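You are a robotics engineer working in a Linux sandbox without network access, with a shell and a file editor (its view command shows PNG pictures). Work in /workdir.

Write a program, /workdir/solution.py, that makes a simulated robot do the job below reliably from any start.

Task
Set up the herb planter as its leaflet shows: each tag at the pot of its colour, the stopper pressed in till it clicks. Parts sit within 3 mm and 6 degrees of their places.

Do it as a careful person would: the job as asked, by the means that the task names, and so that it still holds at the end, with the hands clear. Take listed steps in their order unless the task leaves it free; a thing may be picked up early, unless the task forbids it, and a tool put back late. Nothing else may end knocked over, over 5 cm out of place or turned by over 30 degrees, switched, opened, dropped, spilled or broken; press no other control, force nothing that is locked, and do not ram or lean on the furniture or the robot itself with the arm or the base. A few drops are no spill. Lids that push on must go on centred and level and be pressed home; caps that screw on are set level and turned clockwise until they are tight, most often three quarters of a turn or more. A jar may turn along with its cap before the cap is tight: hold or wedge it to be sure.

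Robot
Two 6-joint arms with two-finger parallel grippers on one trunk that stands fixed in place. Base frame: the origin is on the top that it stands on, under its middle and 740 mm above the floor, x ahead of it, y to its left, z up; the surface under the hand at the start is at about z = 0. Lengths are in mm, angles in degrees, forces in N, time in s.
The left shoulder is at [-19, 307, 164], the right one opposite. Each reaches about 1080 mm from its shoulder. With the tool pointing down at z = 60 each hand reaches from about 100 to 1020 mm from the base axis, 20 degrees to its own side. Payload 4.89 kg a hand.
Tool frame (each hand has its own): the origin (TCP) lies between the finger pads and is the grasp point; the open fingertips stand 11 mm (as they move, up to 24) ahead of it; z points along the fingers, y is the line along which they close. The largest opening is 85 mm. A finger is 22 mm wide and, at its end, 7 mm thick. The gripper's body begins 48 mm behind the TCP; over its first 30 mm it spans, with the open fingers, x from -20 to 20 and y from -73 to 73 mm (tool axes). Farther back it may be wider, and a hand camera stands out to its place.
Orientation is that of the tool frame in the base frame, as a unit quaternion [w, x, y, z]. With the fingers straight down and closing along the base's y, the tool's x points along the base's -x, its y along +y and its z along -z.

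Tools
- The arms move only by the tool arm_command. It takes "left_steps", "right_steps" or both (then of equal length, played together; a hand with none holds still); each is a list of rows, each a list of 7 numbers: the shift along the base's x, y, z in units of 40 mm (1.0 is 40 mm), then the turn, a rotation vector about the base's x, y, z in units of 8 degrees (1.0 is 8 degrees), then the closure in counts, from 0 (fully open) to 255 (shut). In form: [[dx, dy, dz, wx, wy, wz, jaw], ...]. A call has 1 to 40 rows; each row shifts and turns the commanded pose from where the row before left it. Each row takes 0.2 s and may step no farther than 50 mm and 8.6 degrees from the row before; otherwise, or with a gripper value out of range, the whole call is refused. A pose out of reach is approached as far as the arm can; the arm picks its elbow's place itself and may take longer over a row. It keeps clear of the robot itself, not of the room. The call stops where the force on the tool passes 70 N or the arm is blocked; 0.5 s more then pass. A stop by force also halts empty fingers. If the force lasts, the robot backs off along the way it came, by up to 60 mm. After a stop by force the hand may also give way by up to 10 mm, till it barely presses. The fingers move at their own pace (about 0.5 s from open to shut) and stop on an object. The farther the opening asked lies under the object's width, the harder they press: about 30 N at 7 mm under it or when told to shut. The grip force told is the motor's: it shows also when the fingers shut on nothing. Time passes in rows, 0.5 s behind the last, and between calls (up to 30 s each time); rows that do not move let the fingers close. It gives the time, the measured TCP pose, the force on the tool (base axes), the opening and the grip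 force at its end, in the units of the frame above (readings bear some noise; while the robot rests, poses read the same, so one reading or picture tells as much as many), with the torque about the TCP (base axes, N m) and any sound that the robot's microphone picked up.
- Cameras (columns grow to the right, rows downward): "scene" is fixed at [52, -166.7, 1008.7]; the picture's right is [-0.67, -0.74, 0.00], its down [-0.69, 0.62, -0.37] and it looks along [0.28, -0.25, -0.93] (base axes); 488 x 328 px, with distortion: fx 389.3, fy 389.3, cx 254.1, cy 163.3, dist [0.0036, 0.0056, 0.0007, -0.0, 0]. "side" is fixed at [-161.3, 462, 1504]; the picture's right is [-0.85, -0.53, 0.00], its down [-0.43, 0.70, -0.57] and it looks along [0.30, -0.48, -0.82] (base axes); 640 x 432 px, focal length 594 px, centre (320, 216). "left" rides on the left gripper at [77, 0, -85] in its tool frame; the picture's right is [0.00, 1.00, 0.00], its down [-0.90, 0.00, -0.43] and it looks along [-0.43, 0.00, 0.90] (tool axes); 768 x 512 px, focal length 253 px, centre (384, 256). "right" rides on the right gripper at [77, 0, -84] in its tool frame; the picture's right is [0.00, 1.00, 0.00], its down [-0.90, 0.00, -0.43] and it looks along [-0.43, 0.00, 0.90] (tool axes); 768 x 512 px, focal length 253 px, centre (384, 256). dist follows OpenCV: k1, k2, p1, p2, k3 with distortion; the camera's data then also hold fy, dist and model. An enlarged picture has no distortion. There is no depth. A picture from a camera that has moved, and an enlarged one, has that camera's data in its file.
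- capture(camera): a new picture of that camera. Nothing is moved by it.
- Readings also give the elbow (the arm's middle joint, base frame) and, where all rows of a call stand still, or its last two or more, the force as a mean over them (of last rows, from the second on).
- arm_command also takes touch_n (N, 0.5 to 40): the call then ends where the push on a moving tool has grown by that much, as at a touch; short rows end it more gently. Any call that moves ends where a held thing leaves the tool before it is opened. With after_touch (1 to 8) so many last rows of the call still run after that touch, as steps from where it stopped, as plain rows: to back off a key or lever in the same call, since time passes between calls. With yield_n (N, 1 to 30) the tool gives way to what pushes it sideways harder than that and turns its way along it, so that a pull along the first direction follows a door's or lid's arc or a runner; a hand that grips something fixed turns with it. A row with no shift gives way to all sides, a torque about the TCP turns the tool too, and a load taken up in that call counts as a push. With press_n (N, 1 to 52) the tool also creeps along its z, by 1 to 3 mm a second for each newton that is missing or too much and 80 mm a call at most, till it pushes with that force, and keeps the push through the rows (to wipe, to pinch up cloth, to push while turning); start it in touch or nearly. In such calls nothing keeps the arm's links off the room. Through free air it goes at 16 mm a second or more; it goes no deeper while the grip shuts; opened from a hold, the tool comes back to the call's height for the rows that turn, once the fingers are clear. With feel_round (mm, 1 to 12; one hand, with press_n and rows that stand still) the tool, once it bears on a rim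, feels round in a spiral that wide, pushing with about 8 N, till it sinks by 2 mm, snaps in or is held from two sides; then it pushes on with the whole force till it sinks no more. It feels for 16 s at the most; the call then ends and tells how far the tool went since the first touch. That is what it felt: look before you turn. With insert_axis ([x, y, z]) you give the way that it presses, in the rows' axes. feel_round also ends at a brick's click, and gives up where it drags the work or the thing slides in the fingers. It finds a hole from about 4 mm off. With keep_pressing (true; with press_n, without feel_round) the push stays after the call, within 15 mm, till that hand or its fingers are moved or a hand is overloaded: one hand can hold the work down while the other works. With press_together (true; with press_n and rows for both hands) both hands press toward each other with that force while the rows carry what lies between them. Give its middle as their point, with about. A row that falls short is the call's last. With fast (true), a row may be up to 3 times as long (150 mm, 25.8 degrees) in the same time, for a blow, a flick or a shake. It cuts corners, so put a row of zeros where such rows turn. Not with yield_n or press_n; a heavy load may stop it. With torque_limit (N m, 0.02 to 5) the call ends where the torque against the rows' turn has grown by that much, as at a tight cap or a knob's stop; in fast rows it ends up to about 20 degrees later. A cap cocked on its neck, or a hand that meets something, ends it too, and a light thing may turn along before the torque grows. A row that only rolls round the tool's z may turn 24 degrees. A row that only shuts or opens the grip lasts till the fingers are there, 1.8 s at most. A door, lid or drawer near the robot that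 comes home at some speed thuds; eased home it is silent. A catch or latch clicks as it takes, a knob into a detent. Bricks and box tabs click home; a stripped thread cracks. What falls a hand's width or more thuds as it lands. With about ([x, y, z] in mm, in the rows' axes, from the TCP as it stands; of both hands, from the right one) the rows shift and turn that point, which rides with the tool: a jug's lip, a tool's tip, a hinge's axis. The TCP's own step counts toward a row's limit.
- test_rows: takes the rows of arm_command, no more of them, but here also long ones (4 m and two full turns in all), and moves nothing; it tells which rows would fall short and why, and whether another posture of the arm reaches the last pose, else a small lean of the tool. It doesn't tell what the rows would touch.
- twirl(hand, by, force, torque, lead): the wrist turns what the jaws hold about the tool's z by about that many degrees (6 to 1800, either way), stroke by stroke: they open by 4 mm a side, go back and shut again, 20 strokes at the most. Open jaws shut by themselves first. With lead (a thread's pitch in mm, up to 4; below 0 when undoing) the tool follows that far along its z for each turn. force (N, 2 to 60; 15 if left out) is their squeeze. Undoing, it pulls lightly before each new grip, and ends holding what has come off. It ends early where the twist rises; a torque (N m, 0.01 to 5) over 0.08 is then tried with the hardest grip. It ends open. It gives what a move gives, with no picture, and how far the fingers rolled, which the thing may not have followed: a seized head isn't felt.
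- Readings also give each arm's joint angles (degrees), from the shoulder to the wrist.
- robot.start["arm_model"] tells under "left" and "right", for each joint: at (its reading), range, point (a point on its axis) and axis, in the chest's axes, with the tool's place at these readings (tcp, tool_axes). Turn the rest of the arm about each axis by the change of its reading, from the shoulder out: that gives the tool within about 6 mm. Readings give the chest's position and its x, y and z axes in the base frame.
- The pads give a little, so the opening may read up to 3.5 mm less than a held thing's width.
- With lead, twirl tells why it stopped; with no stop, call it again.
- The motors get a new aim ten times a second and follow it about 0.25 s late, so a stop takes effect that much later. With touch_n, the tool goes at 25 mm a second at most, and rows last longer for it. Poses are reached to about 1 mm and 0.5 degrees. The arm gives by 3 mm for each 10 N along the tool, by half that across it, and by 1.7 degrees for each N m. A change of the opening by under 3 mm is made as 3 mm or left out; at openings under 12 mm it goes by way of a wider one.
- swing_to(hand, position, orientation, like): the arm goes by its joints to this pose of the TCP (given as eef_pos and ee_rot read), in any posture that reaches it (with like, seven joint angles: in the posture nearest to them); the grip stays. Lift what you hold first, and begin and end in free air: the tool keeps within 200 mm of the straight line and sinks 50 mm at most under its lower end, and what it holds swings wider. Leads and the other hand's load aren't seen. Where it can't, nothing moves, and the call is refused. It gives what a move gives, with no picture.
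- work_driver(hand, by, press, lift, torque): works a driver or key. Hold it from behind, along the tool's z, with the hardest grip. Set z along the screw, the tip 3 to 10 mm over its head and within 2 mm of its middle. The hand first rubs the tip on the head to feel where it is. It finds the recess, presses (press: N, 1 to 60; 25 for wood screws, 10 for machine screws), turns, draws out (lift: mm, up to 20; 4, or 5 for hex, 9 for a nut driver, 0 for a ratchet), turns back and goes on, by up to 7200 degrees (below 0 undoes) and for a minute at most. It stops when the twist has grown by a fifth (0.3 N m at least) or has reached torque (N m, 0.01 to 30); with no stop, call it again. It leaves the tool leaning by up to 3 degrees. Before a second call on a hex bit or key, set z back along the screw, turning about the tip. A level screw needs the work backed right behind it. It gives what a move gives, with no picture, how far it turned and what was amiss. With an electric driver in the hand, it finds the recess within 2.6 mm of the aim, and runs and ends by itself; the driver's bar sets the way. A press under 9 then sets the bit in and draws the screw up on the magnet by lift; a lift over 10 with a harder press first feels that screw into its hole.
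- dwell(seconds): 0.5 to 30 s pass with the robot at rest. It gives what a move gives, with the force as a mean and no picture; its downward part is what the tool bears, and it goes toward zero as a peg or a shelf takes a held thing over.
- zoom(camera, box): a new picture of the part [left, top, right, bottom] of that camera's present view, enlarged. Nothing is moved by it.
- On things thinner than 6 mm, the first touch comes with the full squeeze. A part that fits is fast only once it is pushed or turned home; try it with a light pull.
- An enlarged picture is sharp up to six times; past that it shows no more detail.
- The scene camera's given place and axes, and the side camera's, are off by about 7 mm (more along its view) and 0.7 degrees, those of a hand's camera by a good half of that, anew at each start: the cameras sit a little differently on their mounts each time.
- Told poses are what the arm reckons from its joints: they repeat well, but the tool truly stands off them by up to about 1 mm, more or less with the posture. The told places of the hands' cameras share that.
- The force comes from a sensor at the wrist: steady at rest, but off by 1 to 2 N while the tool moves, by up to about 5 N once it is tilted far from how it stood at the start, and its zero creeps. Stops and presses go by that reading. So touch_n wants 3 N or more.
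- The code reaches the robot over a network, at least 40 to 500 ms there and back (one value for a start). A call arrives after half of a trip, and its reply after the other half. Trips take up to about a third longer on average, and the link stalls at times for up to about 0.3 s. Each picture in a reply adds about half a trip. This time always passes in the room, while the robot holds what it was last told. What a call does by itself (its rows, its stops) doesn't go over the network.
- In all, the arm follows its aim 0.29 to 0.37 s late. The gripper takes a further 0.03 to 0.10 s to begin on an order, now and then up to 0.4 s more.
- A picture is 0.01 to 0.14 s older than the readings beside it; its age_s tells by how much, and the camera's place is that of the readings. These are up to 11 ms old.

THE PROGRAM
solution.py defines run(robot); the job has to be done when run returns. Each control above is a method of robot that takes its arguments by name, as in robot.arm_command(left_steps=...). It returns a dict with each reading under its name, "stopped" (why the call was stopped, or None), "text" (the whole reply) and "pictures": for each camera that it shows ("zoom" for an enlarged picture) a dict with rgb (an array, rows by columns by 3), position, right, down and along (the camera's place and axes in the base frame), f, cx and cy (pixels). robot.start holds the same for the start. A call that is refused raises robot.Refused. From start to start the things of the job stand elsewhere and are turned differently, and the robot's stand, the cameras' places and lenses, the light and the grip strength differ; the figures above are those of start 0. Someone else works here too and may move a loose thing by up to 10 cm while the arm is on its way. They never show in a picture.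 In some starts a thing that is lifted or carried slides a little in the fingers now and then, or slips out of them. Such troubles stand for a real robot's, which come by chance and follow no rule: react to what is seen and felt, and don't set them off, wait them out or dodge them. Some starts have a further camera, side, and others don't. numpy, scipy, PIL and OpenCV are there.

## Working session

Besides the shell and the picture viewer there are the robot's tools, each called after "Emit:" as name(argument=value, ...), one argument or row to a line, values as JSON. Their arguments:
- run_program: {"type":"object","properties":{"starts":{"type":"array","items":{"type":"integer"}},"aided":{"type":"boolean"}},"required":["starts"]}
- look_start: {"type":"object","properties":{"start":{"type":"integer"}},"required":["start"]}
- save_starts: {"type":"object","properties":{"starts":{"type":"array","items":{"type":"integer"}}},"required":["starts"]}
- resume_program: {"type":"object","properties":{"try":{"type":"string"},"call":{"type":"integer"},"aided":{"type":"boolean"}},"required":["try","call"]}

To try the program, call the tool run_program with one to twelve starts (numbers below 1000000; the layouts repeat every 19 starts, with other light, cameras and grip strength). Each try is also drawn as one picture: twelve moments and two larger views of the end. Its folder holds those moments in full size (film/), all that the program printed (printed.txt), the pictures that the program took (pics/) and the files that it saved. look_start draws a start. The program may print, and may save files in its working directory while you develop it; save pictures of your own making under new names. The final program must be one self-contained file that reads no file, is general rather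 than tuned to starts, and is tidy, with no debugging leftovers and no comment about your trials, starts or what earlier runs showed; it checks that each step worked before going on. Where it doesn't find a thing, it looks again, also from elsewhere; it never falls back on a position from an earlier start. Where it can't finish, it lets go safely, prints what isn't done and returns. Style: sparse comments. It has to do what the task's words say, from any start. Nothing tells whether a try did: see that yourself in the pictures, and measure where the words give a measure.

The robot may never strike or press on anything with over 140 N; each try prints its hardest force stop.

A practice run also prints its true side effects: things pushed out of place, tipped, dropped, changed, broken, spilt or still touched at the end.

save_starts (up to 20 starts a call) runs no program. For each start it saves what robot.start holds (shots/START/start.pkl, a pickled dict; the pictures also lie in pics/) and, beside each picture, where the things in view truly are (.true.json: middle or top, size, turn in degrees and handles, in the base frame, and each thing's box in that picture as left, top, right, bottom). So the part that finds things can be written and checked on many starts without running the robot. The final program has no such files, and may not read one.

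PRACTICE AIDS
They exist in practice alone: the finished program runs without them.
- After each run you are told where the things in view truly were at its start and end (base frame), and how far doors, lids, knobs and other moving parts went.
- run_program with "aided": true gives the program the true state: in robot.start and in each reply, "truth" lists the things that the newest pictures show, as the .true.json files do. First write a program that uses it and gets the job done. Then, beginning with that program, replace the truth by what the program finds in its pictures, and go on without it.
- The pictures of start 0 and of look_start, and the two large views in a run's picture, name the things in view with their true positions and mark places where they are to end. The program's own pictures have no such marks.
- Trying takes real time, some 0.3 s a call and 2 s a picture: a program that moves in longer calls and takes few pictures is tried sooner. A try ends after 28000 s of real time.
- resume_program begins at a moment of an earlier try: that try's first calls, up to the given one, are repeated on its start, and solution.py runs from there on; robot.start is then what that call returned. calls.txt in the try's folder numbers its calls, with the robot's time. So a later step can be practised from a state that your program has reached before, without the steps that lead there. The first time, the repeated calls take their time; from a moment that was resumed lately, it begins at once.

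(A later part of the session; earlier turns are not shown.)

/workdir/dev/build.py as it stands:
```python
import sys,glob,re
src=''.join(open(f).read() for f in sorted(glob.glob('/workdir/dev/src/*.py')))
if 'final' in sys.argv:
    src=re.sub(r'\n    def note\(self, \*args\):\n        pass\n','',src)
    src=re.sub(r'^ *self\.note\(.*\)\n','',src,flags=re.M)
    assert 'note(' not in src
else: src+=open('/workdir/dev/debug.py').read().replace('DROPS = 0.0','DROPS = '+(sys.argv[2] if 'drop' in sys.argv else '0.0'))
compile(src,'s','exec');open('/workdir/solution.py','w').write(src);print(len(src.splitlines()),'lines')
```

```bash
cd /workdir && cat dev/src/e_mover.py
```

```text
# ---------------------------------------------------------------- moving

# the robot keeps its hands this much farther from the balls of an arm's foot, shoulder and upper arm
BODY_BERTH = np.array([25, 25, 10, 10, 10, 18, 18, 10, 10, 10, 10])


def line(start, end, step=40.0, degrees=8.0):
    """Poses from just after start to end, in even steps."""
    move, spin = end[:3, 3] - start[:3, 3], twist(start, end)
    count = int(max(norm(move) / step, norm(spin) / degrees)) + 1
    return [frame(turn(spin, t)[:3, :3] @ start[:3, :3], start[:3, 3] + t * move)
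            for t in np.arange(1, count + 1) / count]


def ball_gaps(centres, balls):
    """Distance from each of centres (n, k, 3) to the nearest of balls (m, 4) or (n, m, 4)."""
    others = np.swapaxes(balls[..., :3], -1, -2)
    squares = (centres ** 2).sum(-1)[..., None] + (others ** 2).sum(-2)[..., None, :] - 2 * centres @ others
    return (np.sqrt(np.maximum(squares, 0)) - balls[..., None, :, 3]).min(-1)


class Mover:
    """Moves the arms, clear of each other and of the things that it has been told of."""

    def __init__(self, robot):
        self.robot = robot
        self.arms = [Arm(name, robot.start) for name in ("right", "left")]
        self.things, self.clicks = [], 0
        self.random = np.random.default_rng(0)

    def other(self, arm):
        return self.arms[arm is self.arms[0]]

    def standing(self):
        """The things whose place is known and that no hand holds."""
        return [t for t in self.things if t.pose is not None and all(t is not a.held for a in self.arms)]

    def rows(self, arm, poses):
        jaw = float(np.clip((85.1 - arm.opening) * 3, 0, 255))
        return [[*((b[:3, 3] - a[:3, 3]) / 40).tolist(), *(twist(a, b) / 8).tolist(), jaw]
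                for a, b in zip([arm.tool] + list(poses), poses)]

    def command(self, arm, poses, **options):
        """Runs through tool poses; gives the last reply."""
        rows = self.rows(arm, poses)
        for first in range(0, len(rows), 40):
            try:
                reply = self.robot.arm_command(**{arm.name + "_steps": rows[first:first + 40]}, **options)
            except self.robot.Refused as refusal:
                raise Trouble(f"a move was refused: {refusal}") from refusal
            for each in self.arms:
                each.read(reply)
            self.clicks += "snap" in reply["text"] or "click" in reply["text"]
            if "left the tool" in (reply["stopped"] or ""):
                raise Trouble("what the hand held has slipped out")
            if reply["stopped"]:
                break
        return reply

    def follow(self, arm, poses, **options):
        """Runs through free air, and checks that the hand got there."""
        reply = self.command(arm, list(poses) + [poses[-1]], **options)
        if reply["stopped"] or norm(arm.tool[:3, 3] - poses[-1][:3, 3]) > 6 or norm(twist(arm.tool, poses[-1])) > 3:
            raise Trouble(f"the {arm.name} hand fell short: {reply['stopped']}")

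    def set_jaws(self, arm, opening):
        arm.opening = opening
        self.command(arm, [arm.tool] * 3)

    def load(self, arm, opening, hold=None, part=None):
        """Balls (x, y, z, radius, room wanted) of the hand and of what it holds, in the tool frame."""
        balls = hand_balls(np.clip(opening, 0, 85))
        if part is None:
            return balls
        held = part.balls()
        return np.vstack([balls, np.c_[carry(hold, held[:, :3]), held[:, 3], np.full(len(held), 7.0)]])

    def room(self, arm, joints, load, skip=(), other_joints=None, floor=0.0):
        """Room around the arm as a share of the room wanted: a row for each posture, a column for each obstacle."""
        joints = np.atleast_2d(joints)
        things = [t for t in self.standing() if t not in skip]
        room = np.full((len(joints), len(things) + 3), -9.0)
        good = ~np.isnan(joints[:, 0])
        if not good.any():
            return room
        tools, links = arm.forward(joints[good])
        hand = load[:, :3] @ np.swapaxes(tools[:, :3, :3], 1, 2) + tools[:, None, :3, 3]
        centres = np.concatenate([links[:, 4:, :3], hand], 1)
        radii = np.r_[links[0, 4:, 3], load[:, 3]]
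        wanted = np.r_[np.full(links.shape[1] - 4, 16.0), load[:, 4]]
        gaps = [t.distance(centres.reshape(-1, 3), 130).reshape(centres.shape[:2]) - t.berth for t in things]
        fixed = np.vstack([self.other(arm).balls(other_joints), MAST])
        fixed[:11, 3] += BODY_BERTH
        links[:, :11, 3] += BODY_BERTH
        gaps.append(ball_gaps(centres, fixed[fixed[:, 3] > 8]) - 6)
        own = np.full(centres.shape[:2], np.inf)
        outer = len(load) + 6
        own[:, -outer:] = ball_gaps(centres[:, -outer:], links[:, :11]) - 4
        front = np.r_[np.zeros(links.shape[1] - 4, bool), load[:, 2] > -170]
        own[:, front] = np.minimum(own[:, front], ball_gaps(centres[:, front], links[:, 11:21]) - 4)
        low = centres[..., 2].copy()
        low[:, -len(load):] -= floor
        room[good] = np.stack([((g - radii) / wanted).min(1) for g in gaps + [own, low]], 1)
        return room

    def lowest(self, tool, load):
        return (carry(tool, load[:, :3])[:, 2] - load[:, 3]).min()

    def cruise(self, start, end):
        """A height that clears the low things along the way between two points."""
        way = np.linspace(start, end, 20)[:, :2]
        tops = [carry(t.pose, list(product(*zip(t.low, t.high))))[:, 2].max() for t in self.standing()
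                if norm(way - t.centre[:2]).min() < t.radius + 90]
        return max([top for top in tops if top < 200] + [75]) + 22

    def rise(self, arm, tool, load, height):
        """The pose straight above, at a height or as near to it as there is room."""
        heights = np.arange(0, max(height - self.lowest(tool, load), 0) + 10, 10)
        poses = np.array([shift(z=h) @ tool for h in heights])
        room = self.room(arm, arm.inverse(poses), load).min(1)
        blocked = np.flatnonzero(room < min(room[0], 1.5) - 0.2)
        poses, room = poses[:blocked[0] if len(blocked) else None], room[:blocked[0] if len(blocked) else None]
        return poses[np.flatnonzero(room >= min(room.max(), 1.5))[-1]]

    def sweep(self, arm, start, end, step=40.0, degrees=8.0):
        """Postures along the straight way between two postures, in steps of the tool no longer than given."""
        tools = arm.forward(np.linspace(start, end, 25))[0]
        turns = np.einsum("nij,nij->n", tools[1:, :3, :3], tools[:-1, :3, :3])
        pace = max(norm(np.diff(tools[:, :3, 3], axis=0)).max() / step,
                   np.degrees(np.arccos(min((turns.min() - 1) / 2, 1))) / degrees,
                   np.abs(end - start).max() / 24 / 10)
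        return np.linspace(start, end, int(24 * pace) + 2)[1:]

    def route(self, arm, start, end, load):
        """Postures at which to change course, on a short free way from start to end."""
        ends = np.array([start, end])
        floor = max(min(135, *(self.lowest(t, load) for t in arm.forward(ends)[0])) - 45, 0)
        at_ends = self.room(arm, ends, load, floor=floor)
        for margin, count in ((2.0, 0), (2.0, 150), (1.2, 400), (0.8, 700)):
            need = np.minimum(at_ends.min(0) - 0.1, margin)
            spread = self.random.uniform(0.1, 1, (count, 1)) * (30, 30, 35, 40, 25, 45)
            nodes = start + self.random.random((count, 1)) * (end - start) + self.random.normal(size=(count, 6)) * spread
            nodes = nodes[np.isfinite(arm.inverse(arm.forward(nodes)[0])[:, 0])] if count else nodes
            nodes = nodes[arm.slack(nodes) > 0]
            if len(nodes):
                nodes = nodes[(self.room(arm, nodes, load, floor=floor) >= margin).all(1)
                              & (tilt(arm.forward(nodes)[0] @ DOWN) < max(50, *tilt(arm.forward(ends)[0] @ DOWN)))]
            nodes = np.vstack([ends, nodes])
            lengths = norm((nodes[:, None] - nodes) * JOINT_PACE) + 8
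            free = set()
            for _ in range(150):
                previous = dijkstra(lengths, indices=1, return_predecessors=True)[1]
                if previous[0] < 0:
                    break
                path = [0]
                while path[-1] != 1:
                    path.append(previous[path[-1]])
                for a, b in zip(path, path[1:]):
                    if (a, b) not in free:
                        postures = self.sweep(arm, nodes[a], nodes[b], 12, 5)
                        if (self.room(arm, postures, load, floor=floor) < need).any():
                            lengths[a, b] = lengths[b, a] = np.inf
                            break
                        free.add((a, b))
                else:
                    return nodes[path]
        raise Trouble(f"there is no free way for the {arm.name} arm")

    def travel(self, arm, goal, gently=False):
        """Takes the hand to a pose: straight if that is near and free, else up, across and (gently) down."""
        width = max(arm.width, arm.opening)
        load = self.load(arm, width, arm.hold, arm.held)
        if np.isnan(arm.inverse(goal)[0, 0]):
            raise Trouble(f"the {arm.name} arm does not reach there")
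        if norm(goal[:3, 3] - arm.tool[:3, 3]) < 60 and norm(twist(arm.tool, goal)) < 20:
            joints = arm.inverse(np.array([arm.tool] + line(arm.tool, goal, 8, 3)))
            room = self.room(arm, joints, load)
            if np.abs(np.diff(joints, axis=0)).max() < 20 and (room >= np.minimum(room[[0, -1]].min(0) - 0.1, 1.5)).all():
                return self.follow(arm, line(arm.tool, goal, 20))
        height = self.cruise(arm.tool[:3, 3], goal[:3, 3])
        first, last = self.rise(arm, arm.tool, load, height), self.rise(arm, goal, load, height)
        start = arm.inverse(first)[0]
        stops = self.route(arm, arm.joints if np.isnan(start[0]) else start, arm.inverse(last)[0], load)
        poses = line(arm.tool, first, 30) + [first]
        for a, b in zip(stops, stops[1:]):
            poses += list(arm.forward(self.sweep(arm, a, b))[0])
            poses.append(poses[-1])
        if gently:
            self.follow(arm, poses)
            self.follow(arm, line(arm.tool, goal, 10), touch_n=9)
        else:
            self.follow(arm, poses + line(last, goal, 30))

    def parks(self, arm):
        """Postures, high over the table, in which an arm can wait."""
        pans = (10, 45, -30) if arm.side > 0 else (-25, 10)
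        return [np.array([pan, -20, 70, 50, 90, 0.0]) for pan in pans]

    def park(self, arm, joints=None):
        joints = self.parks(arm)[0] if joints is None else joints
        if np.abs(arm.joints - joints).max() > 3:
            self.travel(arm, arm.forward(joints)[0][0])

    def vantage(self, arm, target, distance, unlike=(), other_joints=None, skip=()):
        """The cost and tool pose of the best free view of a point, from a direction unlike those given."""
        aim = shift(*carry(CAMERA, distance * np.array([0, -0.2, 0.98])))
        tools = np.array([shift(*target) @ turn(Z, spin) @ turn(Y, -lean) @ turn(X, roll) @ DOWN @ inv(aim)
                          for spin, lean, roll in product(range(0, 360, 20), (-15, 0, 15, 35), (0, -25, 25))])
        joints, load = arm.inverse(tools), self.load(arm, max(arm.width, arm.opening), arm.hold, arm.held)
        room = self.room(arm, joints, load, other_joints=other_joints, floor=60).min(1)
        eyes = (tools @ CAMERA)[:, :3, 3]
        cost = norm((joints - arm.joints) * JOINT_PACE) / 100 + tilt(tools @ DOWN) / 40 + 4 * np.maximum(2.5 - room, 0)
        for direction in unlike:
            cost += 5 * np.maximum(1 - norm(unit(eyes - target) - direction) / 0.6, 0)
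        spots = target + 25 * np.array([0 * Z, X, -X, Y, -Y])
        others = np.vstack([MAST, self.other(arm).balls(other_joints)])
        best = (np.inf, None)
        for i in [i for i in np.argsort(cost) if room[i] > 1]:
            if cost[i] > best[0]:
                break
            hidden = behind_balls(eyes[i], spots, np.vstack([arm.forward(joints[i])[1][0], others]))
            for thing in self.standing():
                if thing not in skip:
                    hidden |= thing.entry(eyes[i], spots) < 0.97
            total = cost[i] + 8 * hidden[0] + 6 * hidden.mean()
            if total < best[0]:
                best = (total, tools[i])
        return best
```

```bash
cd /workdir && cat dev/src/f_scene.py
```

```text
# ---------------------------------------------------------------- keeping track of the table

class Scene(Mover):
    """Finds the things with the hands' cameras, and notices when they have moved."""

    def __init__(self, robot):
        super().__init__(robot)
        self.parts = make_parts()
        self.deck, self.tank, self.holder, self.leaflet = self.parts[0], make_tank(), make_holder(), make_leaflet()
        self.stopper, self.pots, self.tags = self.parts[1], self.parts[4:7], self.parts[7:]
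        self.supports = self.holder, self.tank, self.deck
        self.things = [self.tank, self.leaflet, self.holder] + self.parts
        self.last_seen, self.doubted = {}, set()

    def others(self, thing):
        return [t for t in self.things if t.pose is not None and t is not thing]

    def calibrated(self):
        return [arm for arm in self.arms if arm.calibrated]

    def base_of(self, part):
        return self.tank if part is self.deck else self.deck

    def seat(self, part):
        return self.base_of(part).pose @ part.seat

    def sights(self, thing, views):
        return [(view, view.depths(self.others(thing), thing.colour)) for view in views]

    def look(self, arm):
        if arm.held:
            arm.held.pose = arm.tool @ arm.hold
        picture = self.robot.capture(camera=arm.name)["pictures"][arm.name]
        return View(picture, arm, np.vstack([MAST] + [each.balls() for each in self.arms]))

    def make_way(self, arm, park):
        """Parks the other arm, if need be after this one has got out of its way."""
        try:
            self.park(self.other(arm), park)
        except Trouble:
            self.park(arm)
            self.park(self.other(arm), park)

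    def look_at(self, target, distance, earlier=(), arms=None):
        """A view of a point from a direction unlike those of earlier views, or None."""
        unlike = [unit(view.eye - target) for view in earlier]
        skip = [t for t in self.standing() if t.distance(target[None])[0] < 5]
        options = []
        for arm in arms or self.arms:
            park = self.parks(self.other(arm))[0]
            cost, tool = self.vantage(arm, target, distance, unlike, park, skip)
            options.append((cost + (not arm.calibrated) * (arm is self.arms[1]), arm, park, tool))
        for _, arm, park, tool in sorted(options, key=FIRST):
            if tool is not None:
                try:
                    self.make_way(arm, park)
                    self.travel(arm, tool)
                    return self.look(arm)
                except Trouble as trouble:
                    print(f"No view with the {arm.name} hand: {trouble}")
        return None

    def look_round(self, targets, distance, arms=None):
        views = []
        for target in np.array(targets, float):
            view = self.look_at(target, distance, views, arms) or self.look_at(target, 1.6 * distance, views, arms)
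            views += [view] * (view is not None)
        return views

    def adjust(self, views, things, freedom=resting):
        """Fits things and the cameras' mounts to views."""
        free = {thing: freedom(thing) for thing in things if thing.pose is not None}
        free.update({view.arm.mount: MOUNT_PLAY for view in views})
        return fit(views, free, self.others(None))

    def calibrate(self, arm, views=()):
        """Learns how a hand's camera sits, from views of the deck from three sides."""
        spots = [carry(self.deck.pose, (x, 0, DECK_TOP)) for x in (60, -60, 0)]
        close = self.look_round(spots, 230, [arm])
        known = [t for t in [self.tank, self.holder] + self.parts if t in self.standing()]
        self.adjust(list(views) + close, known, resting if views else staying)
        arm.calibrated = True
        self.note("calibrated", self.deck, arm.name, np.r_[arm.mount.pose[:3, 3], twist(np.eye(4), arm.mount.pose)])
        return close

    def put(self, thing, pose):
        """Notes a thing's pose, and with it those of the parts fitted to it."""
        thing.pose = pose
        if thing is self.tank and pose is not None and pose[1, 0] > 0:
            thing.pose = pose @ turn(Z, 180)
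        if thing is self.deck and self.deck.fitted and pose is not None:
            for part in self.parts[1:]:
                if part.fitted:
                    part.pose = pose @ part.seat
            if self.tank.pose is None or norm((pose - self.tank.pose)[:2, 3]) > 3:
                self.tank.pose = pose @ inv(DECK_ON_TANK)

    def free_slots(self, part):
        """The holder's slots that would take a part."""
        if part not in self.tags or self.holder.pose is None:
            return []
        taken = [t.pose for t in self.standing() if t in self.parts and t is not part]
        return [slot for slot in SLOTS if all(norm((self.holder.pose @ slot - pose)[:2, 3]) > 22 for pose in taken)]

    def search(self, thing, views, centre, radius):
        """How well the best pose of a thing agrees with views, and that pose."""
        sights, others = self.sights(thing, views), self.others(thing)
        if thing is self.leaflet:
            starts = [shift(*self.tank.pose[:3, 3] + (160, y, 0)) @ turn(Z, -90) for y in (-60, 0, 60)]
            starts = [settle(thing, pose, sights) for pose in starts]
        elif thing is self.holder:
            tags = [p for p in self.tags if p.pose is not None and not p.fitted and p.pose[2, 2] > 0.9]
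            starts = [shift(*tag.pose[:2, 3]) @ frame(tag.pose[:3, :3]) @ flip @ shift(*-slot[:2, 3])
                      for tag in tags for flip in tag.symmetry for slot in SLOTS]
            starts.sort(key=lambda pose: -sum((np.abs(carry(inv(pose), tag.centre)[:2]) < (65, 45)).all() for tag in tags))
            starts = starts[:6]
        else:
            slots = [self.holder.pose @ slot for slot in self.free_slots(thing)]
            found = [polish(thing, pose, sights, others) for pose in slots if is_near(pose[:3, 3], centre, radius)]
            found = [(score + min(score, 0.1), pose) for score, pose in found]
            return max([locate(thing, sights, others, self.supports, centre, radius)] + found, key=FIRST)
        return max([(0.0, None)] + [polish(thing, pose, sights, others) for pose in starts], key=FIRST)

    def identify(self, views, things, least=0.2):
        """Looks in views for those of things whose place is unknown."""
        for thing in things:
            if thing.pose is None:
                reach = 620 if thing in self.pots else 510
                whole = (np.array([400, -200, 0]), 700) if self.tank.pose is None else (self.tank.centre - 70 * Y, reach)
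                score, pose = self.search(thing, views, *self.last_seen.get(thing, whole))
                self.note("identify", thing, score, pose)
                if score > (0.4 if thing is self.holder else least):
                    self.put(thing, pose)

    def identify_parts(self, views):
        """The pots first, and the holder by the tags that stand in it."""
        self.identify(views, [self.tank, self.deck] + self.parts[4:])
        if self.holder.pose is None:
            self.identify(views, [self.holder])
            for tag in self.tags:
                if self.holder.pose is not None and tag.pose is not None and over(self.holder, tag.centre):
                    tag.pose[2, 3] = 5 if tag.pose[2, 2] > 0.9 else tag.pose[2, 3]
        self.identify(views, self.tags + self.parts[1:4])

    def survey(self):
        right, left = self.arms
        self.follow(left, line(left.tool, shift(330, 140, 470) @ DOWN))
        self.follow(right, line(right.tool, shift(330, -280, 470) @ DOWN))
        views = [self.look(arm) for arm in self.arms]
        self.things += surroundings(*table_ends(views))
        for spot in ((400, -200, 0), (350, -400, 0), (350, 0, 0)):
            self.identify(views, [self.tank])
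            if self.tank.pose is None:
                views += self.look_round([spot], 500)
        if self.tank.pose is None:
            raise Trouble("the tank was not found")
        self.identify(views, [self.leaflet], least=0)
        x, y, _ = self.tank.centre
        views += self.look_round([(x - 50, y + 280, 30), (x - 20, y - 300, 30), (x - 230, y - 200, 30)], 380)
        self.identify(views, [self.deck])
        self.find(self.deck)
        self.adjust(views, [self.tank, self.deck])
        self.identify(views, self.pots)
        views += self.calibrate(right, views)
        self.identify_parts(views)
        self.adjust(views, [self.tank, self.holder] + self.parts)
        fit(views, {self.leaflet: resting(self.leaflet)}, self.others(None), (12,) + REACHES)
        self.things[-4:] = surroundings(*table_ends(views))
        for part in self.parts:
            with suppress(Trouble):
                self.find(part)

    def find(self, thing):
        """Looks from more and more places till a thing's place is known."""
        x, y, _ = self.tank.centre
        spots = [(x + dx, y + dy, 30) for dx, dy in ((0, -310), (-220, -300), (130, -310), (-220, 0), (-150, 280), (80, 280),
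                                                     (60, 0), (-280, 200), (-150, 400), (80, 400))]
        if thing in self.last_seen:
            near = self.last_seen[thing][0] * (1, 1, 0) + 40 * Z
            spots = [near, near] + sorted(spots, key=lambda spot: norm(spot - near))
        views = []
        for i, spot in enumerate(spots):
            if thing.pose is not None:
                break
            if i == 2:
                self.last_seen.pop(thing, None)
            view = self.look_at(spot + self.random.normal(size=3) * (15, 15, 0), 300, views[-1:])
            if view is not None:
                views.append(view)
                self.identify_parts(views[-3:])
        if thing.pose is None:
            raise Trouble(f"the {thing.name} was not found")

    def lose(self, thing, radius=160):
        if thing.pose is not None:
            self.last_seen[thing] = thing.centre, radius
        thing.pose = None

    def track(self, thing, view):
        """Measures a thing afresh in a view; tells whether it has moved, or is lost."""
        known, centre, others = thing.pose, thing.centre, self.others(thing)
        edges, fitted = self.remeasure(thing, [view], others)
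        self.note("refresh", thing, edges, fitted)
        if edges < 0.6:
            sights = self.sights(thing, [view])
            colours, seen = view.overlap(thing, fitted, sights[0][1])
            rival, pose = max(polish(thing, known, sights, others), self.search(thing, [view], centre, 150), key=FIRST)
            self.note("rival", thing, rival, pose, colours, seen)
            apart = norm(carry(pose, thing.middle) - centre) > 6 or not thing.solids[0].is_round and norm(twist(pose, known)) > 8
            if apart and rival > max(0.25, colours * (0.3 + 1.2 * edges)) and (colours < 0.4 or rival > 0.5):
                self.put(thing, pose)
                return True
            if seen > 0.4 and edges < 0.4 and thing not in self.doubted:
                self.doubted.add(thing)
                if colours < 0.1:
                    self.lose(thing)
                return True
        self.put(thing, fitted if edges > 0.35 else known)
        return norm(thing.centre - centre) > 6

    def refresh(self, view, target):
        """Tracks a target, and follows the loose things near it that have clearly gone; tells whether any has moved."""
        moved = self.track(target, view)
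        if moved and self.holder.pose is not None and self.holder.distance(view.eye[None])[0] < 250:
            score, _ = polish(self.holder, self.holder.pose, self.sights(self.holder, [view]), self.others(self.holder))
            self.note("refresh", self.holder, score, self.holder.pose)
            if score < 0.3 and not view.hidden(carry(self.holder.pose, [HOLDER_TOP * Z]), [])[0]:
                for part in self.parts:
                    if part in self.standing() and not part.fitted and over(self.holder, part.centre):
                        self.lose(part)
                self.lose(self.holder)
        for thing in self.parts:
            if thing in self.standing() and thing is not target and not thing.fitted and norm(thing.centre - view.eye) < 300:
                score, seen = view.overlap(thing, thing.pose, self.sights(thing, [view])[0][1])
                if seen > 0.6 and score < 0.1:
                    rival, pose = self.search(thing, [view], thing.centre, 130)
                    self.note("rival", thing, rival, pose)
                    if rival > 0.35 and norm(carry(pose, thing.middle) - thing.centre) > 12:
                        self.put(thing, pose)
                        moved = True
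        return moved

    def seat_trials(self, part, views):
        """Measures a part's seat afresh; gives trials, for best_fit, of the part at and over it."""
        base = self.base_of(part)
        edges, pose = self.remeasure(base, views, self.others(part))
        base.pose = pose if edges > 0.35 else base.pose
        seat, spin = self.seat(part), 0.01 if part.solids[0].is_round else 1
        return [(0, seat, ((0.3, 0.3, 0.5, 0.5, 0.5, spin), np.eye(3)), REACHES)] + [
            (0.12, shift(z=raised * part.sink) @ seat, ((1, 1, 2, 1.5, 1.5, spin), np.eye(3)), REACHES)
            for raised in (0.15, 0.35, 0.6, 1)]

    def remeasure(self, thing, views, others):
        """The share of its edges that are seen, and the pose, of a thing that should not have moved."""
        return best_fit(views, thing, others, [(0, thing.pose, staying(thing), REACHES[1:]),
                                               (0.1, thing.pose, resting(thing), REACHES)])

    def inspect(self, part, views, trials):
        """Gives a part the best pose out of trials; tells the share of its edges that are seen there."""
        share, part.pose = best_fit(views, part, self.others(None), trials)
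        self.note("check", part, {0: share}, inv(self.seat(part)) @ part.pose, views[0])
        return share

    def study(self, part):
        """Makes out from three sides where and how a part rests; tells the share of its edges that are seen so."""
        views = self.look_round([part.centre] * 3, 165 + part.radius, self.calibrated())
        if not views:
            return 0
        score, found = self.search(part, views, part.centre, 150)
        self.note("identify", part, score, found)
        poses = [part.pose, found] if score > 0.2 else [part.pose]
        spot = carry(poses[-1], part.middle)
        trials = [(0.03, pose, resting(part, pose), REACHES) for pose in poses + list(poses_at(part, spot, self.supports))]
        near_seat = norm(spot - carry(self.seat(part), part.middle)) < part.sink + 25
        share = self.inspect(part, views, (self.seat_trials(part, views) if near_seat else []) + trials)
        if part in self.tags and not near_seat:  # a tag's head has the same edges either way up
            flipped, sights = part.pose @ shift(z=62) @ turn(X, 180), self.sights(part, views)
            gains = [view.overlap(part, flipped, depths)[0] - view.overlap(part, part.pose, depths)[0] for view, depths in sights]
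            part.pose = flipped if np.mean(gains) > 0.04 else part.pose
        if share < 0.65:
            askew = (5, 5, 5, 12, 12, 0.01 if part.solids[0].is_round else 12), part.pose[:3, :3]
            share = self.inspect(part, views, [(0, part.pose, staying(part), (2,)), (0.15, part.pose, askew, (12, 8) + REACHES)])
        if share < 0.4 and score < 0.35:
            self.lose(part)
            raise Trouble(f"the {part.name} is not where it seemed to be")
        return share

    def note(self, *args):
        pass
```

```bash
cd /workdir && cat dev/src/g_plan.py
```

```text
# ---------------------------------------------------------------- choosing grasps

# park is the other arm's posture, hand the tool's pose in the part's frame, pick and place are turns of the part
Plan = namedtuple("Plan", "cost arm park grip hand pick place goal", defaults=[None] * 7)
STRADDLE = frame(np.array([Y, X, -Z]).T)


class Goal(namedtuple("Goal", "base spot")):
    """A place for a part: a pose on a thing or, with no base, on the table."""

    @property
    def pose(self):
        return self.base.pose @ self.spot if self.base else self.spot


def spins_for(part, pose, way):
    """Those of a part's symmetries with which the tool comes from above and its fingers close level."""
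    tools = pose @ np.array(part.symmetry) @ way
    slopes = np.abs(tools[:, 2, 1])
    return [part.symmetry[i] for i in np.argsort(slopes) if tools[i, 2, 2] < -0.45 and slopes[i] < 0.2]


def hands(part, grips, ends):
    """Ways to hold a part that suit both ends (pose, floor) of its move: cost, grip, tool in its frame, spins."""
    found = []
    for grip, lean in product(grips, range(-180, 180, 10)):
        way = turn(Z, grip.spin) @ turn(X, -lean) @ STRADDLE
        spins = [spins_for(part, pose, way) for pose, _ in ends]
        if not all(spins) or len(part.symmetry) == 1 and abs(lean) > 10:
            continue
        tip, layers = fingertip(grip.width), len(np.unique(grip.patch[:, :2], axis=0))
        origins = grip.patch.mean(0) + carry(way, list(product(range(-20, 21), [0], np.arange(-14, 16) - tip)))
        x, _, z = np.moveaxis((grip.patch - origins[:, None]) @ way[:3, :3], 2, 0)
        pinched = (np.abs(x) < 9.5) & (z < tip - 2) & (z > tip - 34)
        touch = pinched.sum(1) / min(layers, 5)
        offset = (x * pinched).sum(1) / np.maximum(pinched.sum(1), 1)
        tips = origins[:, None] + carry(way, hand_balls(grip.width)[:15:5, :3])
        free = np.min([carry(pose @ spin[0], tips)[..., 2].min(1) - 3.7 - floor for (pose, floor), spin in zip(ends, spins)], 0)
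        slant = np.mean([tilt(pose @ spin[0] @ way @ DOWN) for (pose, _), spin in zip(ends, spins)])
        view = np.degrees(np.arccos(unit(origins + (way @ CAMERA)[:3, 3] - grip.patch.mean(0))[:, 2]))
        cost = (0.15 * np.maximum(10 - touch, 0) + 0.03 * np.maximum(touch - 10, 0) + 0.5 * np.maximum(2.5 - free, 0)
                + 0.06 * np.abs(offset) + slant / 60 + np.maximum(view - 48, 0) / 18
                + np.maximum(22 - view, 0) / 30 * (part.sink > 30) + np.maximum(4 - touch, 0))
        x, _, z = np.moveaxis((grip.bulge - origins[:, None]) @ way[:3, :3], 2, 0)
        fouled = ((np.abs(x) < 12 + part.high[1] * abs(way[1, 0])) & (z < tip + part.high[1])).any(1)
        cost[(touch < (2 if part.high[1] < 5 else 4)) | (free < 0.8) | fouled] = np.inf
        kinds = (touch > 0, touch <= touch[cost.argmin()] - 3, offset > 4.5, offset < -4.5, free > 6.5)
        for i in {np.where(kind, cost, np.inf).argmin() for kind in kinds if np.isfinite(cost[kind]).any()}:
            found.append((cost[i], grip, shift(*origins[i]) @ way, spins))
    return sorted(found, key=FIRST)


def floor_under(part, pose):
    return min(carry(pose, s.points)[:, 2].min() for s in part.solids if s.colour)


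def is_flat(part):
    return part.high[1] < 5 and abs(part.pose[2, 1]) > 0.9


def above(part, pose, tool, load):
    """How far to raise a tool so that the fingertips are well over a part."""
    top = max(carry(pose, s.points)[:, 2].max() for s in part.solids)
    return max(top + 18 - (carry(tool, load[:, :3])[:, 2] - load[:, 3]).min(), 25)


class Planner(Scene):
    """Chooses the hand, and the way to hold a part."""

    def __init__(self, robot):
        super().__init__(robot)
        self.failed = []

    def grasp_costs(self, arm, park, part, poses, grip, hand):
        """The cost of coming down on a part at each of poses, and the postures there."""
        load = np.vstack([hand_balls(grip.width + 2 * grip.play), hand_balls(grip.width)[:15:5]])
        tools = np.array(poses) @ hand
        lift = max(above(part, poses[0], tools[0], load), part.sink + 25)
        skip = [part] + [self.tank] * (part is self.deck and over(self.tank, carry(poses[0], part.middle)))
        give = [0.7 * (t in self.tags and part in self.tags) for t in self.standing() if t not in skip] + [0] * 3
        costs = np.zeros(len(tools))
        for height in (0, lift / 3, lift):
            good = np.isfinite(costs)
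            if good.any():
                joints = arm.inverse(shift(z=height) @ tools[good])
                room = self.room(arm, joints, load, skip, park) + give
                tight = (1 / np.clip(room, 0.1, 1.6) - 1 / 1.6).sum(1) + np.maximum(1 - arm.slack(joints) / 8, 0)
                costs[good] += np.where(room.min(1) > 0.1, tight, np.inf)
        return costs, arm.inverse(tools)

    def floor(self, part, pose):
        """The level of the surface around a part at a pose."""
        spot = carry(pose, part.middle)
        tops = [t.pose[2, 3] + t.high[2] for t in self.supports if t is not part and t.pose is not None and over(t, spot)]
        return floor_under(part, pose) if part is self.deck else max(tops + [0])

    def plan(self, part, goal, limit=np.inf):
        """The cheapest way to take a part and set it at a goal, if one costs less than a limit."""
        best = Plan(limit)
        grips = part.grips + part.stem_grips * (goal.base is None)
        ways = hands(part, grips, [(pose, self.floor(part, pose)) for pose in (part.pose, goal.pose)])
        for rank, arm in product(range(2), self.arms):
            park = self.parks(self.other(arm))[rank]
            for cost, grip, hand, (picks, places) in ways:
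                cost += rank + 1.0 * (not arm.calibrated)
                if cost > best.cost - 0.3:
                    break
                cost += 1.5 * sum(p.arm is arm and norm(twist(p.hand, hand)) < 15 for p in self.failed)
                take, start = self.grasp_costs(arm, park, part, part.pose @ picks, grip, hand)
                if cost + take.min() < best.cost:
                    give, end = self.grasp_costs(arm, park, part, goal.pose @ places, grip, hand)
                    total = cost + take[:, None] + give + np.nan_to_num(norm((start[:, None] - end) * JOINT_PACE)) / 150
                    i, j = np.unravel_index(total.argmin(), total.shape)
                    if total[i, j] < best.cost:
                        best = Plan(total[i, j], arm, park, grip, hand, picks[i], places[j], goal)
        return best

    def best_pose(self, arm, park, part, poses, grip, hand):
        """The cost and index of the one of a part's poses at which a hand comes down best."""
        costs, joints = self.grasp_costs(arm, park, part, poses, grip, hand)
        costs += np.nan_to_num(norm((joints - arm.joints) * JOINT_PACE)) / 150
        return costs.min(), costs.argmin()

    def replan(self, plan):
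        """A plan with the turn at the goal that suits the part as it now sits in the fingers."""
        part, hand = plan.arm.held, inv(plan.arm.hold)
        spins = [plan.place] + list(part.symmetry)
        return plan._replace(place=spins[self.best_pose(plan.arm, plan.park, part, plan.goal.pose @ spins, plan.grip, hand)[1]])

    def stopovers(self, part):
        """Free places at which a part can be set down for a new grip."""
        others = self.others(part)
        for slot in self.free_slots(part):
            if norm((self.holder.pose @ slot - part.pose)[:2, 3]) > 22:
                yield Goal(self.holder, slot)
        x, y, _ = self.tank.centre
        spots = np.array(list(product(np.arange(200, x - 90, 20), np.arange(y - 240, y + 240, 20), [20])))
        space = np.min([t.distance(spots) for t in others] + [ball_gaps(spots[None], a.balls())[0] for a in self.arms], 0)
        spot = spots[np.argmax(np.minimum(space - part.radius, 100) - 0.05 * norm(spots - part.centre))]
        standing, *lying = [way for way, support in rests(part, self.supports) if support is None]
        steady = part in (self.deck, self.stopper, *self.pots)
        for way, spin in product([standing] * steady + lying[:1], (0, 180, 90, 270)):
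            if not (spin and is_upright_round(part, way)):
                yield Goal(None, shift(*spot[:2]) @ turn(Z, spin) @ way)

    def choose(self, part):
        """The plan for a part's next move: to its seat or, if that is much easier, to a stopover; None if there is none."""
        seat, here = Goal(self.base_of(part), part.seat), part.pose
        best = self.plan(part, seat, 40)
        for goal in list(self.stopovers(part)) if best.cost > 6 else ():
            part.pose = goal.pose
            later = self.plan(part, seat, min(best.cost - 3, 12))
            part.pose = here
            first = self.plan(part, goal, best.cost - later.cost - 2) if later.arm else later
            if first.arm:
                best = first._replace(cost=first.cost + later.cost + 2)
        return best if best.arm else None

    def openness(self, part, move):
        """How freely a hand could come down on a part, whichever way round, after a move."""
        spot, opening = part.centre + move, part.grips[0].width + 12
        level = self.floor(part, shift(*move) @ part.pose) + fingertip(opening) + 6
        tools = np.array([shift(*spot[:2], level) @ spin @ DOWN for spin in ROUND[::3]])
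        room = [self.room(arm, arm.inverse(tools), hand_balls(opening), [part], self.parks(self.other(arm))[0]).min(1)
                for arm in self.arms]
        return np.clip(np.reshape(room, (4, -1)).max(0), -4, 1.5).mean() - norm(spot - self.tank.centre + 150 * X) / 200

    def slides(self, part):
        """Moves that take a part over free ground toward the open, the best first."""
        balls, feet = part.balls(), np.vstack([MAST] + [arm.balls()[:2] for arm in self.arms])

        def gaps(move):
            centres = carry(part.pose, balls[:, :3]) + move
            return np.min(np.array([t.distance(centres) for t in self.others(part)] + list(ball_gaps(centres[None], feet)))
                          - balls[:, 3], 1)

        least, now = np.minimum(gaps(0 * X), 4) - 1.5, self.openness(part, 0 * X)
        moves = [length * spin[:3, 0] for spin, length in product(ROUND[::2], (40, 70, 100))]
        rated = [(self.openness(part, move), move) for move in moves
                 if all((gaps(t * move) > least).all() for t in np.linspace(0.1, 1, 7))]
        return [move for rating, move in sorted(rated, key=FIRST, reverse=True) if rating > now]

    def shoving_tools(self, part, way, count=700):
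        """Random poses of the shut hand with its tip behind a part, or on it if it lies flat, and how far aside each is."""
        angles = self.random.uniform(0, (360, 58, 360), (count, 3))
        tools = np.array([frame(rotation) @ DOWN for rotation in Rotation.from_euler("zyz", angles, degrees=True).as_matrix()])
        tips = np.array([carry(tool, list(product((-11, 11), (-7, 7), [fingertip(0)]))) for tool in tools])
        body = np.vstack([carry(part.pose, s.points) for s in part.solids])
        aside, back = self.random.uniform((-5, 4), (5, 16), (count, 2)).T
        if is_flat(part):
            lowest = tips[range(count), tips[..., 2].argmin(1)]
            spots, level = carry(part.pose, part.solids[0].points.mean(0)) - lowest, body[:, 2].max()
        else:
            floor = self.floor(part, part.pose)
            rise = np.maximum(self.random.uniform(-0.4, 0.7, count), 0) * (body[:, 2].max() - floor) * (tilt(part.pose) > 45)
            back += (tips @ way).max(1) - (tips @ way).mean(1) + ((part.centre - body) @ way).max() - rise / 6
            spots, level = part.centre - back[:, None] * way - tips.mean(1), floor + 2.5 + rise
        tools[:, :3, 3] = spots + aside[:, None] * np.cross(Z, way)
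        tools[:, 2, 3] = level - tips[..., 2].min(1)
        return tools, np.abs(aside)

    def plan_shove(self, part):
        """How the fingertips can push or drag a part into the open: arm, the other's posture, tool pose and move."""
        for move, arm in product(self.slides(part), self.arms):
            park = self.parks(self.other(arm))[0]
            tools, aside = self.shoving_tools(part, unit(move))
            room = np.full(len(tools), 1.5)
            for i, step in enumerate((0 * Z, 20 * Z, 50 * Z, move / 3, move * 2 / 3, move)):
                good, skip = room > 0.1, [part] if is_flat(part) or i > 2 else []
                if good.any():
                    here = self.room(arm, arm.inverse(shift(*step) @ tools[good]), hand_balls(0), skip, park)
                    room[good] = np.minimum(room[good], here.min(1))
            if room.max() > 0.1:
                merit = np.where(room > 0.1, room - tilt(tools @ DOWN) / 80 - aside / 15, -np.inf)
                return arm, park, tools[merit.argmax()], move
        raise Trouble(f"no hand gets at the {part.name}")
```

```bash
cd /workdir && cat dev/src/h_job.py
```

```text
# ---------------------------------------------------------------- the job

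def gap(plan):
    """How far the held part is over its goal."""
    return (plan.arm.tool @ plan.arm.hold - plan.goal.pose)[2, 3]


def hover(plan, height):
    """The tool's pose with the held part's foot at a height over its hole."""
    return shift(z=plan.arm.held.sink + height) @ plan.goal.pose @ plan.place @ inv(plan.arm.hold)


class Job(Planner):
    """Fits the parts one by one, and checks each."""

    def __init__(self, robot):
        super().__init__(robot)
        self.stopper_home, self.way_back, self.unsure = False, None, {self.stopper}

    def lower(self, arm, height, force):
        """Goes straight down to a height, or till the tool meets something; tells how far short it stays."""
        stopped = self.command(arm, line(arm.tool, shift(z=height - arm.tool[2, 3]) @ arm.tool, 3), touch_n=force)["stopped"]
        short = arm.tool[2, 3] - height
        if not stopped and short > 2:
            self.command(arm, line(arm.tool, shift(z=short) @ arm.tool, 10))
        return arm.tool[2, 3] - height

    def push(self, arm, force, rows, **options):
        self.command(arm, [arm.tool] * rows, press_n=force, insert_axis=[0, 0, -1], **options)

    def lift(self, arm, height):
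        """Goes straight up; after a push, part of the first move only takes the load off."""
        end = shift(z=height) @ arm.tool
        self.command(arm, line(arm.tool, end, 10) + [end])
        if norm((end - arm.tool)[:3, 3]) > 4:
            self.follow(arm, line(arm.tool, end, 10))

    def edge_in(self, part, plan):
        """Draws the open fingers in toward a part, most of all the one whose back may rest on a neighbour."""
        arm = plan.arm
        backs = carry(arm.tool, [(0, side * (arm.width / 2 + 12), fingertip(arm.width) - 8) for side in (1, -1)])
        gaps = np.min([t.distance(backs) for t in self.others(part)], 0)
        arm.opening = plan.grip.width + 1.5
        self.command(arm, [arm.tool @ shift(y=1.3 * np.sign(gaps[0] - gaps[1]))] * 4)

    def straddle(self, part, plan):
        """Brings the open fingers down around a part."""
        arm, opening = plan.arm, plan.grip.width + 2 * plan.grip.play
        self.make_way(arm, plan.park)
        part.pose = part.pose @ plan.pick
        height = above(part, part.pose, part.pose @ plan.hand, hand_balls(opening))
        self.set_jaws(arm, opening)
        self.travel(arm, shift(z=height) @ part.pose @ plan.hand, gently=True)
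        if self.refresh(self.look(arm), part):
            raise Trouble("things do not stand as they did")
        goal = part.pose @ plan.hand
        self.follow(arm, line(arm.tool, shift(z=height - 10) @ goal, 10))
        short = self.lower(arm, goal[2, 3], 6)
        if 2.5 < short < 8.5:
            self.note("narrowing", part, short)
            self.edge_in(part, plan)
            short = self.lower(arm, goal[2, 3], 6)
        bite = fingertip(plan.grip.width) - carry(inv(arm.tool) @ part.pose, plan.grip.patch)[:, 2].min()
        if self.refresh(self.look(arm), part) or short > (6.5 if bite > 5.5 else 3):
            self.note("blocked", part, short)
            self.lift(arm, height)
            raise Trouble(f"the fingers did not get around the {part.name}")
        goal = part.pose @ plan.hand
        if norm((goal - arm.tool)[:2, 3]) > 1.3 and arm.opening == opening:
            self.follow(arm, [frame(goal[:3, :3], (*goal[:2, 3], arm.tool[2, 3]))])
        if carry(part.pose, plan.grip.patch)[:, 2].max() < self.floor(part, part.pose) + 9:
            self.lower(arm, arm.tool[2, 3] - 6, 4)  # a thin part is pinched as deep as the surface allows

    def shove(self, part):
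        """Pushes or drags toward the open a part that cannot be grasped where it is."""
        arm, park, tool, move = self.plan_shove(part)
        self.note("shove", part, arm.name, move, tilt(tool @ DOWN))
        self.make_way(arm, park)
        self.set_jaws(arm, 0)
        self.travel(arm, shift(z=20) @ tool, gently=True)
        self.lower(arm, tool[2, 3] - 5, 4)
        if is_flat(part):
            self.command(arm, line(arm.tool, shift(*move) @ arm.tool, 6), press_n=6, insert_axis=[0, 0, -1])
        else:
            self.lift(arm, 2.5)
            self.command(arm, line(arm.tool, shift(*move) @ arm.tool, 5), touch_n=12)
        part.pose = shift(*move) @ part.pose
        self.lose(part)
        self.lift(arm, 50)

    def take(self, part, plan):
        self.note("plan", part, plan)
        self.failed.append(plan)
        if not plan.arm.calibrated:
            self.calibrate(plan.arm)
        self.straddle(part, plan)
        arm, grip = plan.arm, plan.grip
        self.set_jaws(arm, max(grip.width - 14, 0))
        hold = inv(arm.tool) @ part.pose
        arm.held, arm.grip, arm.hold = part, grip, shift(y=-carry(hold, grip.patch.mean(0))[1]) @ hold
        in_holder = self.holder.pose is not None and over(self.holder, part.centre)
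        origin = Goal(self.holder, inv(self.holder.pose) @ part.pose) if in_holder else Goal(None, part.pose)
        self.way_back = plan._replace(goal=origin, place=np.eye(4))
        self.note("closed", part, arm.width)
        if not arm.has_hold():
            raise Trouble(f"the fingers did not close on the {part.name}")
        self.lift(arm, part.sink + 12)

    def sight_held(self, arm, view):
        """Measures how the held part sits in the fingers: as it was taken, unless it has clearly slid."""
        part = arm.held
        if not arm.has_hold():
            raise Trouble(f"the {part.name} is no longer in the fingers")
        start, spin = arm.tool @ arm.hold, 0.01 if part.solids[0].is_round else 0.5
        axes = (start @ turn(Z, arm.grip.spin))[:3, :3]
        trials = [(0, start, ((0.2, 0.3, 0.2, 0.4, 0.2, spin), axes), (6, 4, 3, 2))]
        if unit(view.eye - part.centre)[2] < 0.92:  # a slide does not show from straight above
            trials += [(0.12, shift(z=-drop) @ start, ((0.2, 0.3, 1, 0.4, 0.2, spin), axes), (6, 4, 3, 2)) for drop in (4, 8)]
        trials += [(0.2, start, ((0.4, 2, 2, 4, 0.5, spin), axes), (14, 9, 5, 3, 2, 2))]
        share, part.pose = best_fit([view], part, self.others(None), trials)
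        self.note("held", part, {0: share}, inv(start) @ part.pose, view)
        arm.hold = inv(arm.tool) @ part.pose

    def line_up(self, plan):
        """Brings the held part to just over its hole, by sight of both; tells whether the hole was still there."""
        arm, base = plan.arm, plan.goal.base
        first = hover(plan, 22)
        if base is self.tank:
            aside = shift(z=100) @ first @ shift(x=-90)
            if self.room(arm, arm.inverse(aside), self.load(arm, arm.width, arm.hold, arm.held)).min() > 1.5:
                first = aside
        for tool in (first, None):
            self.travel(arm, hover(plan, 7) if tool is None else tool)
            view = self.look(arm)
            self.sight_held(arm, view)
            if base and (tool is first or base is not self.tank) and self.track(base, view):
                return False
        return True

    def insert(self, plan, nudge):
        """Lowers the held part, feeling for the hole if it misses; tells whether it went in."""
        arm, part = plan.arm, plan.arm.held
        snaps = part is self.stopper and plan.goal.base is self.deck
        self.follow(arm, line(arm.tool, shift(*nudge) @ hover(plan, 3), 8, 3))
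        clicks = self.clicks
        self.lower(arm, arm.tool[2, 3] - gap(plan) - 9, 5)
        self.note("lowered", part, gap(plan), arm.force)
        for _ in range(1 + (part is self.deck)):
            if plan.goal.base and gap(plan) > (7.5 if snaps else 2 if part is self.deck else 5.5):
                self.push(arm, 10, 3, feel_round=4)
                self.note("felt", part, gap(plan))
        if snaps and gap(plan) < 13:
            self.push(arm, 36, 10)
            self.command(arm, [arm.tool])
            self.stopper_home = self.clicks > clicks
            self.note("pushed", part, gap(plan), self.stopper_home, arm.force)
        # a part may have slid down in the fingers unseen, so a little short of the full depth counts
        if not (snaps and self.stopper_home) and gap(plan) > (np.clip(part.sink - 5, 4.5, 14) if plan.goal.base else 14):
            return False
        arm.hold = inv(arm.tool) @ shift(z=-gap(plan)) @ arm.tool @ arm.hold
        return True

    def set_in(self, plan):
        arm, part = plan.arm, plan.arm.held
        for nudge in ((0, 0), (0, 0), (1.5, 0), (-1.5, 0), (0, 1.5), (0, -1.5)):
            try:
                if plan.goal.base:
                    self.find(plan.goal.base)
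                plan = self.replan(plan)
                if self.line_up(plan) and self.insert(plan, nudge):
                    return
            except Trouble as trouble:
                if not arm.has_hold():
                    raise
                print(f"Setting the {part.name} in: {trouble}")
            self.lift(arm, np.clip(TANK_TOP + 35 - floor_under(part, arm.tool @ arm.hold), 0, 70))
        raise Trouble(f"the {part.name} did not go in")

    def let_go(self, arm):
        part = arm.held
        part.pose, arm.held, arm.hold = arm.tool @ arm.hold, None, None
        self.set_jaws(arm, arm.grip.width + 2 * arm.grip.play)
        self.lift(arm, above(part, part.pose, arm.tool, hand_balls(arm.opening)))

    def press_stopper(self):
        """Pushes the stopper home with the shut fingertips."""
        part, options, clicks = self.stopper, [], self.clicks
        hand, poses = shift(z=part.high[2] + fingertip(0)) @ STRADDLE, self.seat(part) @ part.symmetry
        for arm in self.calibrated():
            park = self.parks(self.other(arm))[0]
            cost, i = self.best_pose(arm, park, part, poses, Grip(0, 0, 0, None), hand)
            options.append((cost, arm, park, poses[i] @ hand))
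        _, arm, park, tool = min(options, key=FIRST)
        self.make_way(arm, park)
        self.set_jaws(arm, 0)
        self.travel(arm, shift(z=25) @ tool)
        self.lower(arm, tool[2, 3] - 3, 5)
        self.push(arm, 42, 10)
        self.note("pressed", part, arm.tool[2, 3] - tool[2, 3], arm.force)
        self.lift(arm, 40)
        self.stopper_home = self.clicks > clicks or self.study(part) > 0.65 and self.is_at_seat(part, 2)
        if not self.stopper_home:
            raise Trouble("the stopper did not click home")

    def is_at_seat(self, part, distance=2.8, angle=5.5):
        error = inv(self.seat(part)) @ part.pose
        askew = tilt(error) if part.solids[0].is_round else min(norm(twist(spin, error)) for spin in part.symmetry)
        return norm(carry(error, part.middle) - part.middle) < distance and askew < angle

    def is_in_place(self, part):
        if part is self.stopper:
            return self.is_at_seat(part, 8, 15)
        flush = part is not self.deck or tilt(part.pose) < 0.8 and (part.pose - self.seat(part))[2, 3] < 1.8
        return flush and self.is_at_seat(part)

    def confirm(self, part, views):
        """Notes a part as fitted if it is seen in its place, at first sight or on a closer study."""
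        share = self.inspect(part, views, self.seat_trials(part, views)) if views else 0
        if share < 0.45 or not self.is_in_place(part):
            part.pose = self.seat(part)
            share = self.study(part)
        if share > 0.35 and self.is_in_place(part):
            heading = np.degrees(np.arctan2(part.pose[1, 0], part.pose[0, 0]))
            level = shift(*part.pose[:2, 3], self.seat(part)[2, 3]) @ turn(Z, heading)
            part.pose, part.fitted = level if part is self.deck else self.seat(part), True

    def bring(self, part):
        """Takes a part to its seat, or a step toward it; gives views of where it then is."""
        plan = self.choose(part)
        if plan is None:
            self.shove(part)
            return []
        self.take(part, plan)
        self.stopper_home &= part is not self.stopper
        self.set_in(plan)
        self.failed, self.doubted, clicks = [], set(), self.clicks
        self.let_go(plan.arm)
        self.stopper_home |= part is self.stopper and plan.goal.base is self.deck and self.clicks > clicks
        return [self.look(plan.arm)]

    def free_hands(self):
        """Puts back what a hand still holds, and forgets the place of what it has lost."""
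        for arm in self.arms:
            part = arm.held
            if part is None:
                continue
            try:
                if arm.has_hold():
                    self.set_in(self.way_back)
            except Trouble as trouble:
                print(f"Putting the {part.name} back: {trouble}")
                if arm.has_hold():
                    self.lower(arm, arm.tool[2, 3] - 110, 5)
            try:
                self.let_go(arm)
            finally:
                self.lose(part, 250)

    def attempt(self, part):
        self.free_hands()
        self.find(self.base_of(part))
        self.find(part)
        if part in self.unsure:
            self.study(part)
        self.unsure.add(part)
        views = [] if self.is_in_place(part) else self.bring(part)
        if part.pose is None or not self.is_at_seat(part, 10, 20):
            return
        if part is self.stopper and not self.stopper_home:
            self.press_stopper()
            views = []
        self.confirm(part, views)

    def install(self, part):
        for _ in range(12):
            if part.fitted:
                return
            try:
                self.attempt(part)
            except Trouble as trouble:
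                print(f"Fitting the {part.name}: {trouble}")
        if not part.fitted:
            raise Trouble(f"the {part.name} could not be fitted")

    def review(self):
        """Looks the planter over once more, for parts that have since left their seats."""
        views = self.look_round([carry(self.deck.pose, (x, 0, 30)) for x in (-70, 90)], 230, self.calibrated())
        for part in self.parts[1:]:
            part.fitted = False
            with suppress(Trouble):
                self.confirm(part, views)

    def run(self):
        try:
            self.survey()
            self.note("surveyed")
            for part in self.parts:
                self.install(part)
            self.review()
            for part in self.parts:
                self.install(part)
        except Trouble as trouble:
            print(f"Giving up: {trouble}")
        for step in (self.free_hands, *(partial(self.park, arm) for arm in self.arms)):
            with suppress(Trouble):
                step()
        missing = [part.name for part in self.parts if not part.fitted]
        print("Not fitted: " + ", ".join(missing) if missing else "The planter is set up.")


def run(robot):
    Job(robot).run()
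```

```bash
cd /workdir && python dev/build.py final && (python -m pyflakes solution.py 2>&1 | head; python -m pylint --version 2>&1 | head -1); awk 'length>125{print FILENAME":"NR": "length}' solution.py; grep -n '#' solution.py | cut -c1-160
```

```text
1797 lines
python3.13: No module named pyflakes
python3.13: No module named pylint
solution.py:114: 130
solution.py:136: 132
solution.py:207: 146
solution.py:245: 161
solution.py:332: 138
solution.py:520: 159
solution.py:617: 126
solution.py:732: 133
solution.py:1203: 129
solution.py:1268: 130
solution.py:1272: 129
solution.py:1316: 128
solution.py:1406: 128
solution.py:1464: 127
solution.py:1609: 126
61:# ---------------------------------------------------------------- shapes
176:# ---------------------------------------------------------------- the kit
184:# width between the pads, play beside each when open, turn of their line from the part's x,
185:# points that they may pinch, and points of a thicker piece that they must miss
251:# ---------------------------------------------------------------- arms
368:# ---------------------------------------------------------------- seeing
370:# ranges of red over green, blue over green (both as logarithms) and brightness, once the table has its usual tint
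605:# ---------------------------------------------------------------- finding
710:    # in shadow the colours fade, and clear edges make up for them
769:# ---------------------------------------------------------------- moving
771:# the robot keeps its hands this much farther from the balls of an arm's foot, shoulder and upper arm
999:# ---------------------------------------------------------------- keeping track of the table
1266:        if part in self.tags and not near_seat:  # a tag's head has the same edges either way up
1279:# ---------------------------------------------------------------- choosing grasps
1281:# park is the other arm's posture, hand the tool's pose in the part's frame, pick and place are turns of the part
1497:# ---------------------------------------------------------------- the job
1566:            self.lower(arm, arm.tool[2, 3] - 6, 4)  # a thin part is pinched as deep as the surface allows
1608:        if unit(view.eye - part.centre)[2] < 0.92:  # a slide does not show from straight above
1644:        # a part may have slid down in the fingers unseen, so a little short of the full depth counts
```

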